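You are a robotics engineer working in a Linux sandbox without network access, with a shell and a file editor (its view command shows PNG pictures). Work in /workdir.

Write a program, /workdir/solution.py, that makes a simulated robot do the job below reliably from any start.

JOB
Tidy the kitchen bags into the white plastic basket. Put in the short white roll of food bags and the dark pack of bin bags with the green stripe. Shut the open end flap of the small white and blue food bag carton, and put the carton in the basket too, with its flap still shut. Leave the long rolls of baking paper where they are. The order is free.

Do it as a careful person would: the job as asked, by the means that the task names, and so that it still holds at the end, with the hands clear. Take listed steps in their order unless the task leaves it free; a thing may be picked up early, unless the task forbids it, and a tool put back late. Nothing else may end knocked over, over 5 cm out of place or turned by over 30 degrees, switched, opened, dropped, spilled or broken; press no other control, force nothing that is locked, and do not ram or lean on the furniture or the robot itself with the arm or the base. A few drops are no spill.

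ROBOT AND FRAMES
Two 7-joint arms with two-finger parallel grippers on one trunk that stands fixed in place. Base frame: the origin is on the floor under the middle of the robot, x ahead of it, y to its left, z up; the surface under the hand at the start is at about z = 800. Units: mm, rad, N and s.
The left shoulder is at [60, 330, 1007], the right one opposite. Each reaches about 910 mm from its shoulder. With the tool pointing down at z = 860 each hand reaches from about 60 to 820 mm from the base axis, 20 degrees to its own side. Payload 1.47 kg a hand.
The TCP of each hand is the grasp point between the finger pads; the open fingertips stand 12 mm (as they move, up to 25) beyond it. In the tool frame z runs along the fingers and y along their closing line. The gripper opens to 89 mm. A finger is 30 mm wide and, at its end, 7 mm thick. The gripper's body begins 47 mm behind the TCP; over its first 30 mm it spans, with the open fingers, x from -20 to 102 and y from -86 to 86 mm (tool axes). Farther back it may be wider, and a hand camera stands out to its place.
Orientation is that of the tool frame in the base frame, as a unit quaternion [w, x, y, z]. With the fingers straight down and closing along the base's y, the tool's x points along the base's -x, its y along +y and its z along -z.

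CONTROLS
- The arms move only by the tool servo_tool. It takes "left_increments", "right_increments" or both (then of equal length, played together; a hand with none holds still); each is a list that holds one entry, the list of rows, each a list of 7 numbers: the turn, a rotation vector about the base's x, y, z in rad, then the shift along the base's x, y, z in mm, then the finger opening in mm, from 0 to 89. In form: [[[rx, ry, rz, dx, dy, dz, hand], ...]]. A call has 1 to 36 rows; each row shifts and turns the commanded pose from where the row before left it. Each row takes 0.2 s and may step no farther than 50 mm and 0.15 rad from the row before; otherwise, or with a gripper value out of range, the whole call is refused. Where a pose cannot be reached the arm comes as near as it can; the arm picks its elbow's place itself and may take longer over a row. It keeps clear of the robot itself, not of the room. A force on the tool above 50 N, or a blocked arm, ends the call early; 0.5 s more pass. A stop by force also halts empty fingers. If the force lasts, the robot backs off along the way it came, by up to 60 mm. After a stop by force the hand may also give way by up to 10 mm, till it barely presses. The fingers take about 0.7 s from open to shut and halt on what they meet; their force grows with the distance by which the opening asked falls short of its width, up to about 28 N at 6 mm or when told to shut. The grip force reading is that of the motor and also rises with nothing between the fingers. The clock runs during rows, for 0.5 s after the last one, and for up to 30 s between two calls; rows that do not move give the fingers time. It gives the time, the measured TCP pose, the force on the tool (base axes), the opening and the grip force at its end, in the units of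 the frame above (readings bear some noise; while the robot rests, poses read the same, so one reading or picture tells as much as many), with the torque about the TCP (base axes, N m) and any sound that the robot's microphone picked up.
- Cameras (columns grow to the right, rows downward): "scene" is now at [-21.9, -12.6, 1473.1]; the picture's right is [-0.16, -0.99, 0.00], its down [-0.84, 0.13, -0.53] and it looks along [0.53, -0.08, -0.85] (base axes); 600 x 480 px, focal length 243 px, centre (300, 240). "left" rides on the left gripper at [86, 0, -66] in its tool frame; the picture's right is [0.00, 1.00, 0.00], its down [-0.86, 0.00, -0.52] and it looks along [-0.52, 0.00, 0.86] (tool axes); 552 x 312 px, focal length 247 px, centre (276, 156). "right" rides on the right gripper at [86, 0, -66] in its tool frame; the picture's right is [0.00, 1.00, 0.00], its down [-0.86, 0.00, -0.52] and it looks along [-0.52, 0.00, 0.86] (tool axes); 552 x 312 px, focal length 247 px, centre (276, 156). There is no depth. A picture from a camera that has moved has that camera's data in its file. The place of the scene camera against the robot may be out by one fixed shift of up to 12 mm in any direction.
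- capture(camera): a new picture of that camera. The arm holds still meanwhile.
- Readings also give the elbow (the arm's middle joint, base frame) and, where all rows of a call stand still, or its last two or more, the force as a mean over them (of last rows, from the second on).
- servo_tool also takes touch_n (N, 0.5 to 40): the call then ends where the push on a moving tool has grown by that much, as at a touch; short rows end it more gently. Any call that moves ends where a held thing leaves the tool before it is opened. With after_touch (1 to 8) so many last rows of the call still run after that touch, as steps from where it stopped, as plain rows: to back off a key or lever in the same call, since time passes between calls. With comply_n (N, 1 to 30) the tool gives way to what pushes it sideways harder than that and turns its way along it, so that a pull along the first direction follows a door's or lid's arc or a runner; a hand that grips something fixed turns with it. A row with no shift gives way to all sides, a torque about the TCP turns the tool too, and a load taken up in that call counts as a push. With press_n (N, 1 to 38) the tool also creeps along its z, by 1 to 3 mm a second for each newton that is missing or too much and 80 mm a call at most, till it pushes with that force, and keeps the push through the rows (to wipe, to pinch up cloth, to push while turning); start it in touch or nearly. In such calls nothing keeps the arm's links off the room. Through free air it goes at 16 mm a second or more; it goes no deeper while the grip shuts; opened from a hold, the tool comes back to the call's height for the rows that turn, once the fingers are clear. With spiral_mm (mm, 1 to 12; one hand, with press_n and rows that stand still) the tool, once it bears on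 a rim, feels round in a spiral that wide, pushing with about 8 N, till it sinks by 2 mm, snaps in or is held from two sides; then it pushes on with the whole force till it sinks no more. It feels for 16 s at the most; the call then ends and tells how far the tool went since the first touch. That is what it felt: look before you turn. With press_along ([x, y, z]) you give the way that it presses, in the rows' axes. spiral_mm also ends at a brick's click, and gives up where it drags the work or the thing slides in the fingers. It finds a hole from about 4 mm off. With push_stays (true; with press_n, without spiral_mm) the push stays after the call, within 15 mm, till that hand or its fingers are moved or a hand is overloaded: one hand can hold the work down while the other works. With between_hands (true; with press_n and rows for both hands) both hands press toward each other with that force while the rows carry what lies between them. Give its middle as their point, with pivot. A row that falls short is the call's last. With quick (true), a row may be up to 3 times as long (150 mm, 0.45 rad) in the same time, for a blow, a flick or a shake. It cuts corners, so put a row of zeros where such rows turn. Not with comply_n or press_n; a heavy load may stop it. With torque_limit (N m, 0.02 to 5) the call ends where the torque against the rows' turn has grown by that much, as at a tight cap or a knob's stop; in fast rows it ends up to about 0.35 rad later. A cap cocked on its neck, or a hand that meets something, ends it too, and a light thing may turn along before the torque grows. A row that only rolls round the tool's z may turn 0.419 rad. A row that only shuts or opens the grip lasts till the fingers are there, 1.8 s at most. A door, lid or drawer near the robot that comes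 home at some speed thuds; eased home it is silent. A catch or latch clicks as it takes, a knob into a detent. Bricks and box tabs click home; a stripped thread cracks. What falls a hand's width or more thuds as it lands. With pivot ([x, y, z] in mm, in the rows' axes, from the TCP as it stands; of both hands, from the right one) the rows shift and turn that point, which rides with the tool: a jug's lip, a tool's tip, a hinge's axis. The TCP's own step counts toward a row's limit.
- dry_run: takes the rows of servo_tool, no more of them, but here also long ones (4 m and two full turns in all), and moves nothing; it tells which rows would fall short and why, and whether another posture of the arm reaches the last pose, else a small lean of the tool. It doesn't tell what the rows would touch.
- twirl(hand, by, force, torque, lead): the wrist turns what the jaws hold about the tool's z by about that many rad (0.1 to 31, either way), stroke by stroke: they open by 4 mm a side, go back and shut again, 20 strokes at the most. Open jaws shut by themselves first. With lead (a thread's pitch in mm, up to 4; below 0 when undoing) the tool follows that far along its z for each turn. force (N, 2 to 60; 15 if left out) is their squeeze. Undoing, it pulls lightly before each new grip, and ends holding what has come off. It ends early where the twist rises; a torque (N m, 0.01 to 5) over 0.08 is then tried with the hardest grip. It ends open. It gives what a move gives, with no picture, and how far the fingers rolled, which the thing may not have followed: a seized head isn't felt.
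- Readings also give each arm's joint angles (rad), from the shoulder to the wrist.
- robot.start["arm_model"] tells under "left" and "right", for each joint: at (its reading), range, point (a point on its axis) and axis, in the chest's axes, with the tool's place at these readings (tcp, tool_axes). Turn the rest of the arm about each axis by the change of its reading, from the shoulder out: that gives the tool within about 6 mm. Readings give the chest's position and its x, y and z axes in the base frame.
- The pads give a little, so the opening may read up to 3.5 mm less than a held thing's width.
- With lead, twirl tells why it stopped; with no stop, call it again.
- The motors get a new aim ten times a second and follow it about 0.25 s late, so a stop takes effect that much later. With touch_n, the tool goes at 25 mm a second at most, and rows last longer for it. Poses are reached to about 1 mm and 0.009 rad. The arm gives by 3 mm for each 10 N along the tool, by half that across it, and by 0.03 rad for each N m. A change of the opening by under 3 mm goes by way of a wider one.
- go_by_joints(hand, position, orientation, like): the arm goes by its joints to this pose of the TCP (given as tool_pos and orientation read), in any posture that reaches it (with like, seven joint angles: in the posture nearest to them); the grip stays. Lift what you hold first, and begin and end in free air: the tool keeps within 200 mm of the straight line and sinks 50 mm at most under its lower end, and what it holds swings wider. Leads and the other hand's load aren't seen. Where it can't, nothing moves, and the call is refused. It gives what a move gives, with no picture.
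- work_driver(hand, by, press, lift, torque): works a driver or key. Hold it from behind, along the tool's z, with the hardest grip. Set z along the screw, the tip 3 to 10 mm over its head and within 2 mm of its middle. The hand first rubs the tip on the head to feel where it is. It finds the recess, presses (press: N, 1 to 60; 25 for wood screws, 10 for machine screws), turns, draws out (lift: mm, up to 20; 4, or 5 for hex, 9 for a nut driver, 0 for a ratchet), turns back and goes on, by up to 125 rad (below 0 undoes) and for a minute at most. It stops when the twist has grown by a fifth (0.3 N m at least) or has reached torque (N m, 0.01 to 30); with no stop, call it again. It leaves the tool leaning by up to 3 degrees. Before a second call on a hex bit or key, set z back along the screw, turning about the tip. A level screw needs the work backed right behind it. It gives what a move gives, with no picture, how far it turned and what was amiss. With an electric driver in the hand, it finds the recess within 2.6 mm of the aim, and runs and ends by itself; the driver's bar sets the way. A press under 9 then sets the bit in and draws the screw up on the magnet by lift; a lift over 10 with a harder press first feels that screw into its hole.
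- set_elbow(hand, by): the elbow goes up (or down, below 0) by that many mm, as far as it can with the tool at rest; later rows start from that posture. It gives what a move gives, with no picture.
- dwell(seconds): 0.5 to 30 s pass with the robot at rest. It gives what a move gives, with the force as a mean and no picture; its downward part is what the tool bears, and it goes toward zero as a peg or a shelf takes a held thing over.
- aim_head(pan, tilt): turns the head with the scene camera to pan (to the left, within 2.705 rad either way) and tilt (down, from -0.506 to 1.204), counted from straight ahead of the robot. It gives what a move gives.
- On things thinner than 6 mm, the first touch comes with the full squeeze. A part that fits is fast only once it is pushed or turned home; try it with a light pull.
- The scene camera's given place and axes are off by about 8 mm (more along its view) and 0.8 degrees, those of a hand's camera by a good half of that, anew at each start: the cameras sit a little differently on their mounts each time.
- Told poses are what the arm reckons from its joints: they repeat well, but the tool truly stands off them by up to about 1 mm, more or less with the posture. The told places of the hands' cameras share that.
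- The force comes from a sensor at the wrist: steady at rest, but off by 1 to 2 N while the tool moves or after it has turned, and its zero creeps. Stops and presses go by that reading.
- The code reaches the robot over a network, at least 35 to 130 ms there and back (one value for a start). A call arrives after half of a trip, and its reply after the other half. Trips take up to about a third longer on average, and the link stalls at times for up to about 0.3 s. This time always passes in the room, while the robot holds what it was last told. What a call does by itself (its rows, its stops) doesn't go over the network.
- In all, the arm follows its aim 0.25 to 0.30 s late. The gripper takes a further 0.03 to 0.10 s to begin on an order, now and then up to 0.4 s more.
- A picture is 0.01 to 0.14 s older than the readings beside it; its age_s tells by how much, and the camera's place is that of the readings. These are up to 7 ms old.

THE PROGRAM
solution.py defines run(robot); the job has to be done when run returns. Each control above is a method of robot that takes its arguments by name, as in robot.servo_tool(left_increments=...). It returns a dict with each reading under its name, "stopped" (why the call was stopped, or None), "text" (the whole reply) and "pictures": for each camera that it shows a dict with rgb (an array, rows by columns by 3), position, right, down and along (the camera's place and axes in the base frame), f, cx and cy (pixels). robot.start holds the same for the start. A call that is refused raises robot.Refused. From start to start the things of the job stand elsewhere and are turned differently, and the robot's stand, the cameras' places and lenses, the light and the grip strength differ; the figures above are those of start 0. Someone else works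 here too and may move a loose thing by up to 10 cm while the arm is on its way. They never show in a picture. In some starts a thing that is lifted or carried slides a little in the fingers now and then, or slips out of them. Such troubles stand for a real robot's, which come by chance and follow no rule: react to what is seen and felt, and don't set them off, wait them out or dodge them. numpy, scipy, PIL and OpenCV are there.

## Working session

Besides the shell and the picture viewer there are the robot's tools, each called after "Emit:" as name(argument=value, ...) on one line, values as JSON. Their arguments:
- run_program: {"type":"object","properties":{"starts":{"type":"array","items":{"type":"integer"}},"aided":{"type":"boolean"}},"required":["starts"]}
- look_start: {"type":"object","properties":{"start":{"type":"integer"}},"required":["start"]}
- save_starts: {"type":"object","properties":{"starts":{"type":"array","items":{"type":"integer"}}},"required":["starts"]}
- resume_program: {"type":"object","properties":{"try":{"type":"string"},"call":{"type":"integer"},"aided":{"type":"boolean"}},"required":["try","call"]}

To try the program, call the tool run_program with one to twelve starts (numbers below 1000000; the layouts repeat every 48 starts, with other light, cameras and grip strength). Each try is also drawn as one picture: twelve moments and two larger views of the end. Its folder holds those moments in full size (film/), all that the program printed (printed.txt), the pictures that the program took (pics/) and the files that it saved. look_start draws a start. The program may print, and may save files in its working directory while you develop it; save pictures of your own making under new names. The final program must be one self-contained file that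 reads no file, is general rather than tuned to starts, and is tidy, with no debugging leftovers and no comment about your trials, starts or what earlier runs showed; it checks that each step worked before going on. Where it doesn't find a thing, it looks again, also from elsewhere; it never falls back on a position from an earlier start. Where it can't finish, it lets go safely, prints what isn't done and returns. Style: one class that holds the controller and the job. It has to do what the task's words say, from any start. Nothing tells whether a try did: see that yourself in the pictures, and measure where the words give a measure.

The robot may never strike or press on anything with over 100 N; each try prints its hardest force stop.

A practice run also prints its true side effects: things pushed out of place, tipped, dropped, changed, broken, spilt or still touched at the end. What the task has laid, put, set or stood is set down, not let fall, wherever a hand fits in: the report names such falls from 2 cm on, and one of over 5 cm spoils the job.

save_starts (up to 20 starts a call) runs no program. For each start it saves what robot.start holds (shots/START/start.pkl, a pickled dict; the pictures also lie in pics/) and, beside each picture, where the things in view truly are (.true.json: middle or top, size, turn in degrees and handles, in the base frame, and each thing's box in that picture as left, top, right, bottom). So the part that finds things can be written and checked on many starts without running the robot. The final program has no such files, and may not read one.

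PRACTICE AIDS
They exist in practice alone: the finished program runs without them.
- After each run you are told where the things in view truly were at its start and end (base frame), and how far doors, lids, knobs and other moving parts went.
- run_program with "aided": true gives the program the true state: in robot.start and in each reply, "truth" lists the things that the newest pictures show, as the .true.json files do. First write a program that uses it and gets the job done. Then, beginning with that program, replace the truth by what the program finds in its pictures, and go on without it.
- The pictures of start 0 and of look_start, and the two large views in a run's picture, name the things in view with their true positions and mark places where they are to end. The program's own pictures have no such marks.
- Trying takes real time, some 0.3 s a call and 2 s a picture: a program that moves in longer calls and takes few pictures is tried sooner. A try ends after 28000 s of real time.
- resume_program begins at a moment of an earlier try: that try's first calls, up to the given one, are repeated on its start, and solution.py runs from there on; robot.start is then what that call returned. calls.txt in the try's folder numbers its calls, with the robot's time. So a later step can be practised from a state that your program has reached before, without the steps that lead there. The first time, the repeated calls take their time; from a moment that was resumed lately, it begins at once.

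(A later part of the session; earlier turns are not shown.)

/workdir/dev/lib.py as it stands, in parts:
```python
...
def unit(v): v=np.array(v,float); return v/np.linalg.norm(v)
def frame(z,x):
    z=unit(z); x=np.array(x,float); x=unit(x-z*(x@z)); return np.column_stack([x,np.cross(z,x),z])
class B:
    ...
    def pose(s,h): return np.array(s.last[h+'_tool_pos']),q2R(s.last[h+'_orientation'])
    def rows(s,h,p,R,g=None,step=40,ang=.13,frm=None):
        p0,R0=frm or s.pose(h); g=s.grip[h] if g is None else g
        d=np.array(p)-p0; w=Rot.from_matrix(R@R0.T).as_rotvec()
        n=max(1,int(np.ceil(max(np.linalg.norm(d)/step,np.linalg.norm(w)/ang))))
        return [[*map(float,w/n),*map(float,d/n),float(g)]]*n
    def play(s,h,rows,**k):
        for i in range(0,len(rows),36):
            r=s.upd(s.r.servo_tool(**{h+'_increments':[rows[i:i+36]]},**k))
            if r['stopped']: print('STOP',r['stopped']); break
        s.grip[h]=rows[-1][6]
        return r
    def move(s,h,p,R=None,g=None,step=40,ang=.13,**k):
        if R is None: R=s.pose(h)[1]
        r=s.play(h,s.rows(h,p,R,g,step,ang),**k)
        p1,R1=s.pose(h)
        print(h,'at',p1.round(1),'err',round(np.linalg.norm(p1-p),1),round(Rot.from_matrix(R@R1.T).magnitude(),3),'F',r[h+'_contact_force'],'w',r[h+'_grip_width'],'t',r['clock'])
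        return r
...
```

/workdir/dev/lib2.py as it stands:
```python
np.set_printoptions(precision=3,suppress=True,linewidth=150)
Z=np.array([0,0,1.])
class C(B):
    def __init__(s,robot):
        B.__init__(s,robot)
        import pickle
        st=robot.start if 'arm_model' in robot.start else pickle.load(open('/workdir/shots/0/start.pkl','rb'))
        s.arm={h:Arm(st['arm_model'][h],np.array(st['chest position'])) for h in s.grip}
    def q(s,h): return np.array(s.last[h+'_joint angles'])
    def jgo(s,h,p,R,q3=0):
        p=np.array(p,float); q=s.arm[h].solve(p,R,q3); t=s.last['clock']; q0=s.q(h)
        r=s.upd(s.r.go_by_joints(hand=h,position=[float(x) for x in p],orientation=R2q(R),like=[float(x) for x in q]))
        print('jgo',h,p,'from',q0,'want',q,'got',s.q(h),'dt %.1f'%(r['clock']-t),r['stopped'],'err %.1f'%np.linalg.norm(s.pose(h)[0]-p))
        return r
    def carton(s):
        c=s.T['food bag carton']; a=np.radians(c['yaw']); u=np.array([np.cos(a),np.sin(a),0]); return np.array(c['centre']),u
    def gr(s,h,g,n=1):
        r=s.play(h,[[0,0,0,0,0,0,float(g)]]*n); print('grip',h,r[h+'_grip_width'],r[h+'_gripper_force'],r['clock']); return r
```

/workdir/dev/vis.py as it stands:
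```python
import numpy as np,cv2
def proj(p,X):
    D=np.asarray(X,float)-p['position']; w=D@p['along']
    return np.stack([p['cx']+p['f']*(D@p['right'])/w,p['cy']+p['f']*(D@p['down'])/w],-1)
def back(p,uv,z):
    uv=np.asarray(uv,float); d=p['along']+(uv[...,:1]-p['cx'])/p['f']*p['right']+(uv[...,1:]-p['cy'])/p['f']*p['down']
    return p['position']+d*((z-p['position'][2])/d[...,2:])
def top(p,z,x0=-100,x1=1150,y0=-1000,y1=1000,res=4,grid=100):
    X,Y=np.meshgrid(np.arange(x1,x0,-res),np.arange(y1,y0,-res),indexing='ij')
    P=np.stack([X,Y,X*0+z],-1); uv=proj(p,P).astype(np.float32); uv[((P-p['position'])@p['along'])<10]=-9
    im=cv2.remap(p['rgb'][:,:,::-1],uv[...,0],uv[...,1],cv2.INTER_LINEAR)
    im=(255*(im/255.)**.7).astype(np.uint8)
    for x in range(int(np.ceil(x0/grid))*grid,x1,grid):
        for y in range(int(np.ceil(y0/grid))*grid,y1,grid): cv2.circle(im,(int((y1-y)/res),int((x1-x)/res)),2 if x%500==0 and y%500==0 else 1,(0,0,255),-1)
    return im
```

View /workdir/dev/v.png

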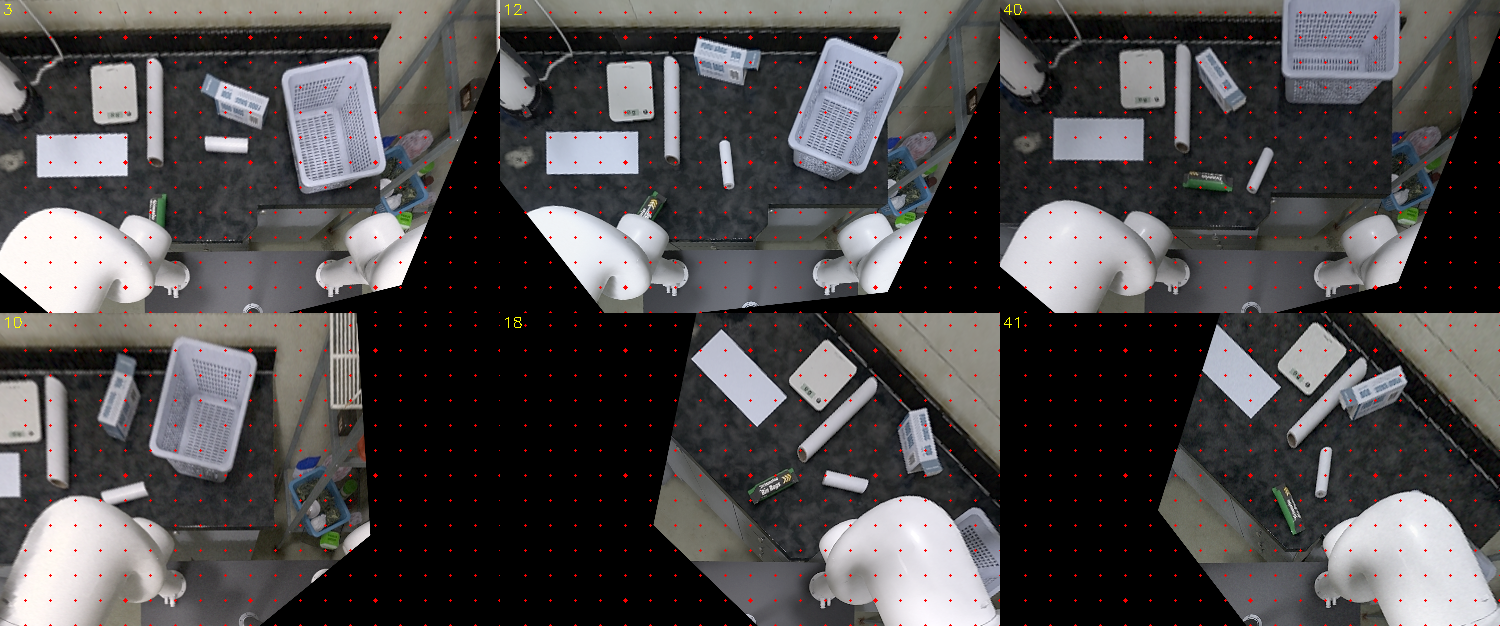

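```bash
cd /workdir; cat > dev/e5.py <<'E'
def run(robot):
    import pickle,io,contextlib
    b=C(robot); out={}
    def cap(n,c): out[n]=(b.cap(c)['pictures'][c],b.pose('left'),b.pose('right'),dict(b.T))
    def look(h,cam,tgt,up):
        a=unit(np.array(tgt,float)-cam); r=unit(np.cross(a,up)); d=np.cross(a,r)
        R=np.column_stack([-.518*a-.855*d,r,.855*a-.518*d])
        b.jgo(h,np.array(cam,float)-R@[86,0,-66],R)
    with contextlib.redirect_stdout(io.StringIO()):
        b.jgo('right',[450,-170,1120],frame(-Z,[0,-1,0]))
        look('left',np.array([450,190,1160.]),[450,-170,1160],Z)
        for g in (89,72,50,0):
            b.gr('right',g,3); cap('g%d'%g,'left')
        b.gr('right',89); b.jgo('right',[450,-170,1120],frame(-Z,[1,0,0])); cap('side','left')
        b.jgo('right',[600,-316,1100],frame(-Z,[1,0,0])); cap('bk','right')
        b.jgo('right',[560,-316,1150],frame(-Z,[0,-1,0])); cap('bk2','right')
        b.jgo('right',[300,-500,1200],frame(-Z,[1,0,0]))
        look('left',np.array([500,150,1000.]),[600,-316,860],Z); cap('bk3','left')
        c=np.array(b.T['roll of bin bags']['centre']); a=np.radians(b.T['roll of bin bags']['yaw']); u=np.array([np.cos(a),np.sin(a),0]); v=np.cross(Z,u)
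        b.jgo('left',c+Z*150,frame(-Z,u)); cap('p1','left')
        b.jgo('left',c+Z*150+v*30,frame(-Z,v)); cap('p2','left')
        b.jgo('left',c+Z*150-v*30,frame(-Z,-v)); cap('p3','left')
    c,u=b.carton(); d=unit([c[0]-60,c[1]-330,0]); th=np.radians(45)
    z=d*np.sin(th)-Z*np.cos(th); R=frame(z,d)
    tip=c+Z*27+d*8
    b.jgo('left',tip-z*12+Z*110-d*90,R); cap('c1','left')
    b.move('left',tip-z*12+Z*30,R); print(b.q('left'))
    b.move('left',tip-z*12-Z*5,R,touch_n=2,step=5); print(b.q('left'))
    r=b.play('left',b.rows('left',b.pose('left')[0]-d*150,R,step=10),press_n=4,press_along=[0,0,-1]); print(b.pose('left')[0],r['left_contact_force'],r['clock'],r['text'][-300:])
    b.move('left',b.pose('left')[0]+Z*100-d*60,R); cap('c2','left')
    print(b.T['food bag carton'])
    pickle.dump(out,open('out.pkl','wb'))
E
cat dev/kin.py dev/lib.py dev/lib2.py dev/e5.py > solution.py
```

```text
(no output)
```

Emit:
run_program(starts=[12], aided=true)

```text
start 12: the program crashed; ended at 6 s after 2 calls; force stops 0; side effects: none; picture: runs/009_start12/film.png
truly, at the start (base frame, mm): food bag roll middle [469.0, 91.0, 820.0], turned -174.0 degrees; white basket top [599.0, -316.0, 804.0], turned 158.0 degrees; carton flap middle [827.0, -8.0, 857.0], turned to 99.2 degrees (shut 0.0, open 170.0); food bag carton middle [856.0, 109.0, 826.0], turned -104.0 degrees; roll of bin bags middle [276.0, 396.0, 826.0], turned -33.0 degrees; white basket middle [599.0, -316.0, 857.0], turned 158.0 degrees
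truly, at the end (base frame, mm): food bag roll middle [469.0, 91.0, 820.0], turned -174.0 degrees; white basket top [599.0, -316.0, 804.0], turned 158.0 degrees; carton flap middle [827.0, -8.0, 857.0], turned to 99.2 degrees (shut 0.0, open 170.0); food bag carton middle [856.0, 109.0, 826.0], turned -104.0 degrees; roll of bin bags middle [276.0, 396.0, 826.0], turned -33.0 degrees; white basket middle [599.0, -316.0, 857.0], turned 158.0 degrees
truly, parts that move: carton flap turns from 0 (shut) to 170 (open) degrees: 99.2 at the start, 99.2 to 99.2 on the way, 99.2 at the end
Traceback (most recent call last):
  File "solution.py", line 111, in run
    look('left',np.array([450,190,1160.]),[450,-170,1160],Z)
    ~~~~^^^^^^^^^^^^^^^^^^^^^^^^^^^^^^^^^^^^^^^^^^^^^^^^^^^^
  File "solution.py", line 108, in look
    b.jgo(h,np.array(cam,float)-R@[86,0,-66],R)
    ~~~~~^^^^^^^^^^^^^^^^^^^^^^^^^^^^^^^^^^^^^^
  File "solution.py", line 94, in jgo
    r=s.upd(s.r.go_by_joints(hand=h,position=[float(x) for x in p],orientation=R2q(R),like=[float(x) for x in q]))
            ~~~~~~~~~~~~~~~~^^^^^^^^^^^^^^^^^^^^^^^^^^^^^^^^^^^^^^^^^^^^^^^^^^^^^^^^^^^^^^^^^^^^^^^^^^^^^^^^^^^^^
Refused: it found no way there; nothing moved
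```

```bash
cd /workdir; sed -i 's/1160\],Z)/1160],-Z)/; s/860\],Z)/860],-Z)/' dev/e5.py; cat dev/kin.py dev/lib.py dev/lib2.py dev/e5.py > solution.py
```

```text
(no output)
```

Emit:
run_program(starts=[12], aided=true)

```text
start 12: the program ran to its end; ended at 54 s after 33 calls; force stops 0; side effects: none; picture: runs/010_start12/film.png
truly, at the start (base frame, mm): food bag roll middle [469.0, 91.0, 820.0], turned -174.0 degrees; white basket top [599.0, -316.0, 804.0], turned 158.0 degrees; carton flap middle [827.0, -8.0, 857.0], turned to 99.2 degrees (shut 0.0, open 170.0); food bag carton middle [856.0, 109.0, 826.0], turned -104.0 degrees; roll of bin bags middle [276.0, 396.0, 826.0], turned -33.0 degrees; white basket middle [599.0, -316.0, 857.0], turned 158.0 degrees
truly, at the end (base frame, mm): food bag roll middle [469.0, 91.0, 820.0], turned -174.0 degrees; white basket top [599.0, -316.0, 804.0], turned 158.0 degrees; carton flap middle [686.0, 31.0, 857.0], turned to 98.5 degrees (shut 0.0, open 170.0); food bag carton middle [715.0, 148.0, 826.0], turned -104.0 degrees; roll of bin bags middle [276.0, 396.0, 826.0], turned -33.0 degrees; unwrapped baking paper roll middle [665.0, 298.0, 825.0], turned 0.0 degrees; kitchen scale tare button middle [677.0, 403.0, 819.0], slid to -0.0 (shut 0.0, open 2.0); top drawer middle [512.0, 195.0, 675.0], slid to 0.0 (shut 0.0, open 595.0); kitchen scale middle [760.0, 463.0, 809.0], turned -87.0 degrees
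truly, parts that move: carton flap turns from 0 (shut) to 170 (open) degrees: 99.2 at the start, 98.5 to 99.2 on the way, 98.5 at the end; top drawer slides from 0 (shut) to 595 (open) mm: 0 at the start, 0 to 0 on the way, 0 at the end; kitchen scale tare button slides from 0 (shut) to 2 (open) mm: -0 at the start, -0 to -0 on the way, -0 at the end; second drawer slides from 0 (shut) to 595 (open) mm: 0 at the start, 0 to 0 on the way, 0 at the end
jgo left [768.813 133.207 971.485] from [-0.194 -1.025 -0.003  2.765 -0.003  1.401 -2.34 ] want [ 0.271  0.506  0.     1.715  0.001  0.136 -0.001] got [ 0.288  0.506 -0.017  1.71   0.026  0.145 -0.017] dt 3.7 None err 0.3
left at [855.1 109.1 890.3] err 1.3 0.004 F [-0.3, 0.3, -0.6] w 88.8 t 47.0
[ 0.278  0.948 -0.009  1.21   0.024  0.194 -0.017]
STOP stopped in row 6 (left hand): the force on the tool changed by as much as was asked; the commanded pose now lies on the row's line, as far along as the tool got
left at [856.5 109.1 872.1] err 15.6 0.004 F [-0.3, 0.0, 0.5] w 88.8 t 48.9
[ 0.278  0.983 -0.009  1.201  0.024  0.166 -0.017]
[713.1 148.6 871.7] [2.0, -0.7, 4.1] 52.5 ngles: [-0.606, -0.504, -0.007, 1.831, -0.003, 1.813, -0.611]
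right_elbow: [-19.2, -276.0, 1288.9]
left joints allow a turn about the tool's z of: [6.109, -4.538]
chest position: [-0.1, 0.0, 1007.0]
chest axes: [[1.0, 0.0, 0.0001], [0.0, 1.0, 0.0], [-0.0001, 0.0, 1.0]]
head pan, tilt: [0.108, 0.902]
left at [653.5 166.7 968.2] err 4.4 0.008 F [0.1, -0.3, -0.3] w 88.8 t 54.0
{'name': 'food bag carton', 'centre': [715.0, 148.0, 826.0], 'size': [184.0, 64.0, 53.0], 'yaw': -104.0, 'tilt': 0, 'foot_top_z': [800.0, 853.0]}
```

```bash
cd /workdir; python3 - <<'E'
import sys,pickle; sys.path.insert(0,'/workdir/dev')
from vis import *
o=pickle.load(open('runs/010_start12/out.pkl','rb'))
ims=[]
for n in ('g89','g72','g50','g0','side'):
    p,L,(t,R),T=o[n]
    ax=R[:,1] if n!='side' else R[:,0]
    s=2.0
    A,Zz=np.meshgrid(np.arange(-110,110,1/s),np.arange(-170,40,1/s))
    P=t+A[...,None]*ax+Zz[...,None]*R[:,2]; uv=proj(p,P).astype(np.float32)
    im=cv2.remap(p['rgb'][:,:,::-1],uv[...,0],uv[...,1],cv2.INTER_CUBIC); im=(255*(im/255.)**.6).astype(np.uint8)
    for a in range(-100,101,20):
        for z in range(-160,40,20): cv2.circle(im,(int((a+110)*s),int((z+170)*s)),3 if a==0 and z==0 else 1,(0,0,255),-1)
    cv2.putText(im,n,(2,14),0,.5,(0,255,255),1); ims.append(im)
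ims.append(ims[0]*0)
cv2.imwrite('dev/v.png',np.vstack([np.hstack(ims[:3]),np.hstack(ims[3:])]))
ims=[o[n][0]['rgb'][:,:,::-1] for n in ('bk','bk2','bk3','p1','p2','p3','c1','c2')]+[np.zeros((312,552,3),np.uint8)]
cv2.imwrite('dev/v2.png',np.vstack([np.hstack(ims[i*3:i*3+3]) for i in range(3)]))
E
```

```text
(no output)
```

View /workdir/dev/v.png

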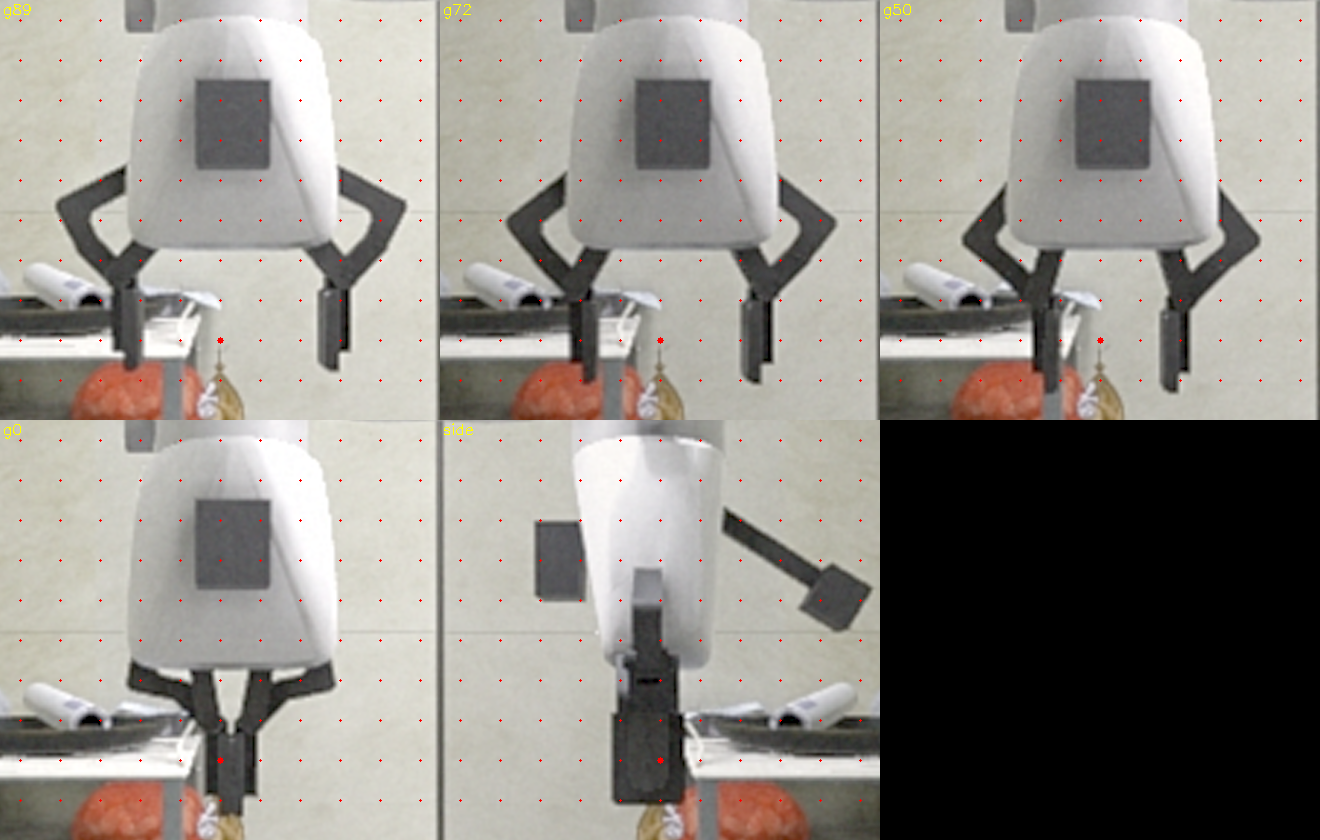

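View /workdir/dev/v2.png

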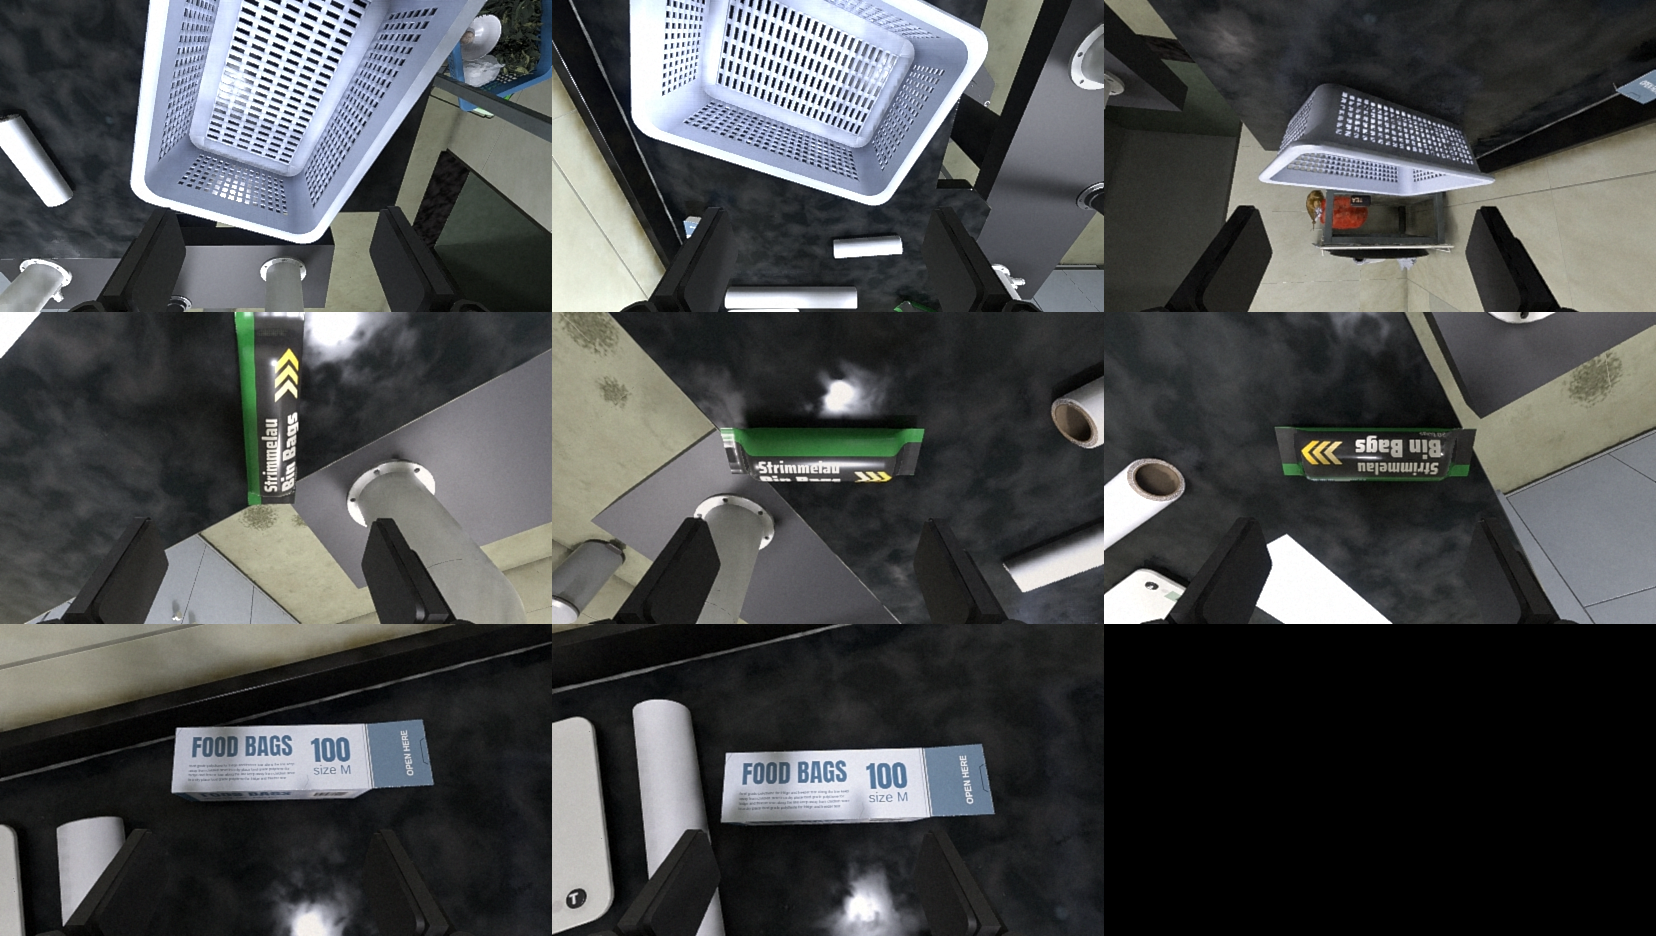

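```bash
cd /workdir; python3 - <<'E'
import sys,pickle; sys.path.insert(0,'/workdir/dev')
from vis import *
o=pickle.load(open('runs/010_start12/out.pkl','rb'))
def rect(p,c,yaw,z,L,W,s,g=20):
    a=np.radians(yaw); u=np.array([np.cos(a),np.sin(a),0]); v=np.array([-u[1],u[0],0])
    A,B=np.meshgrid(np.arange(-L,L,1/s),np.arange(-W,W,1/s))
    uv=proj(p,np.array([c[0],c[1],z])+A[...,None]*u-B[...,None]*v).astype(np.float32)
    im=cv2.remap(p['rgb'][:,:,::-1],uv[...,0],uv[...,1],cv2.INTER_CUBIC)
    for a in range(-L//g*g,L+1,g):
        for b in range(-W//g*g,W+1,g): cv2.circle(im,(int((a+L)*s),int((b+W)*s)),3 if a%100==0 and b%100==0 else 1,(0,0,255),-1)
    return im
p=o['bk2'][0]
top=np.hstack([rect(p,(599,-316),158,z,220,160,1.5) for z in (915,804)])
bot=np.hstack([rect(o[n][0],(276,396),-33,835,110,50,2) for n in ('p1','p2','p3')])
cv2.imwrite('dev/v.png',np.vstack([top,bot]))
E
```

```text
(no output)
```

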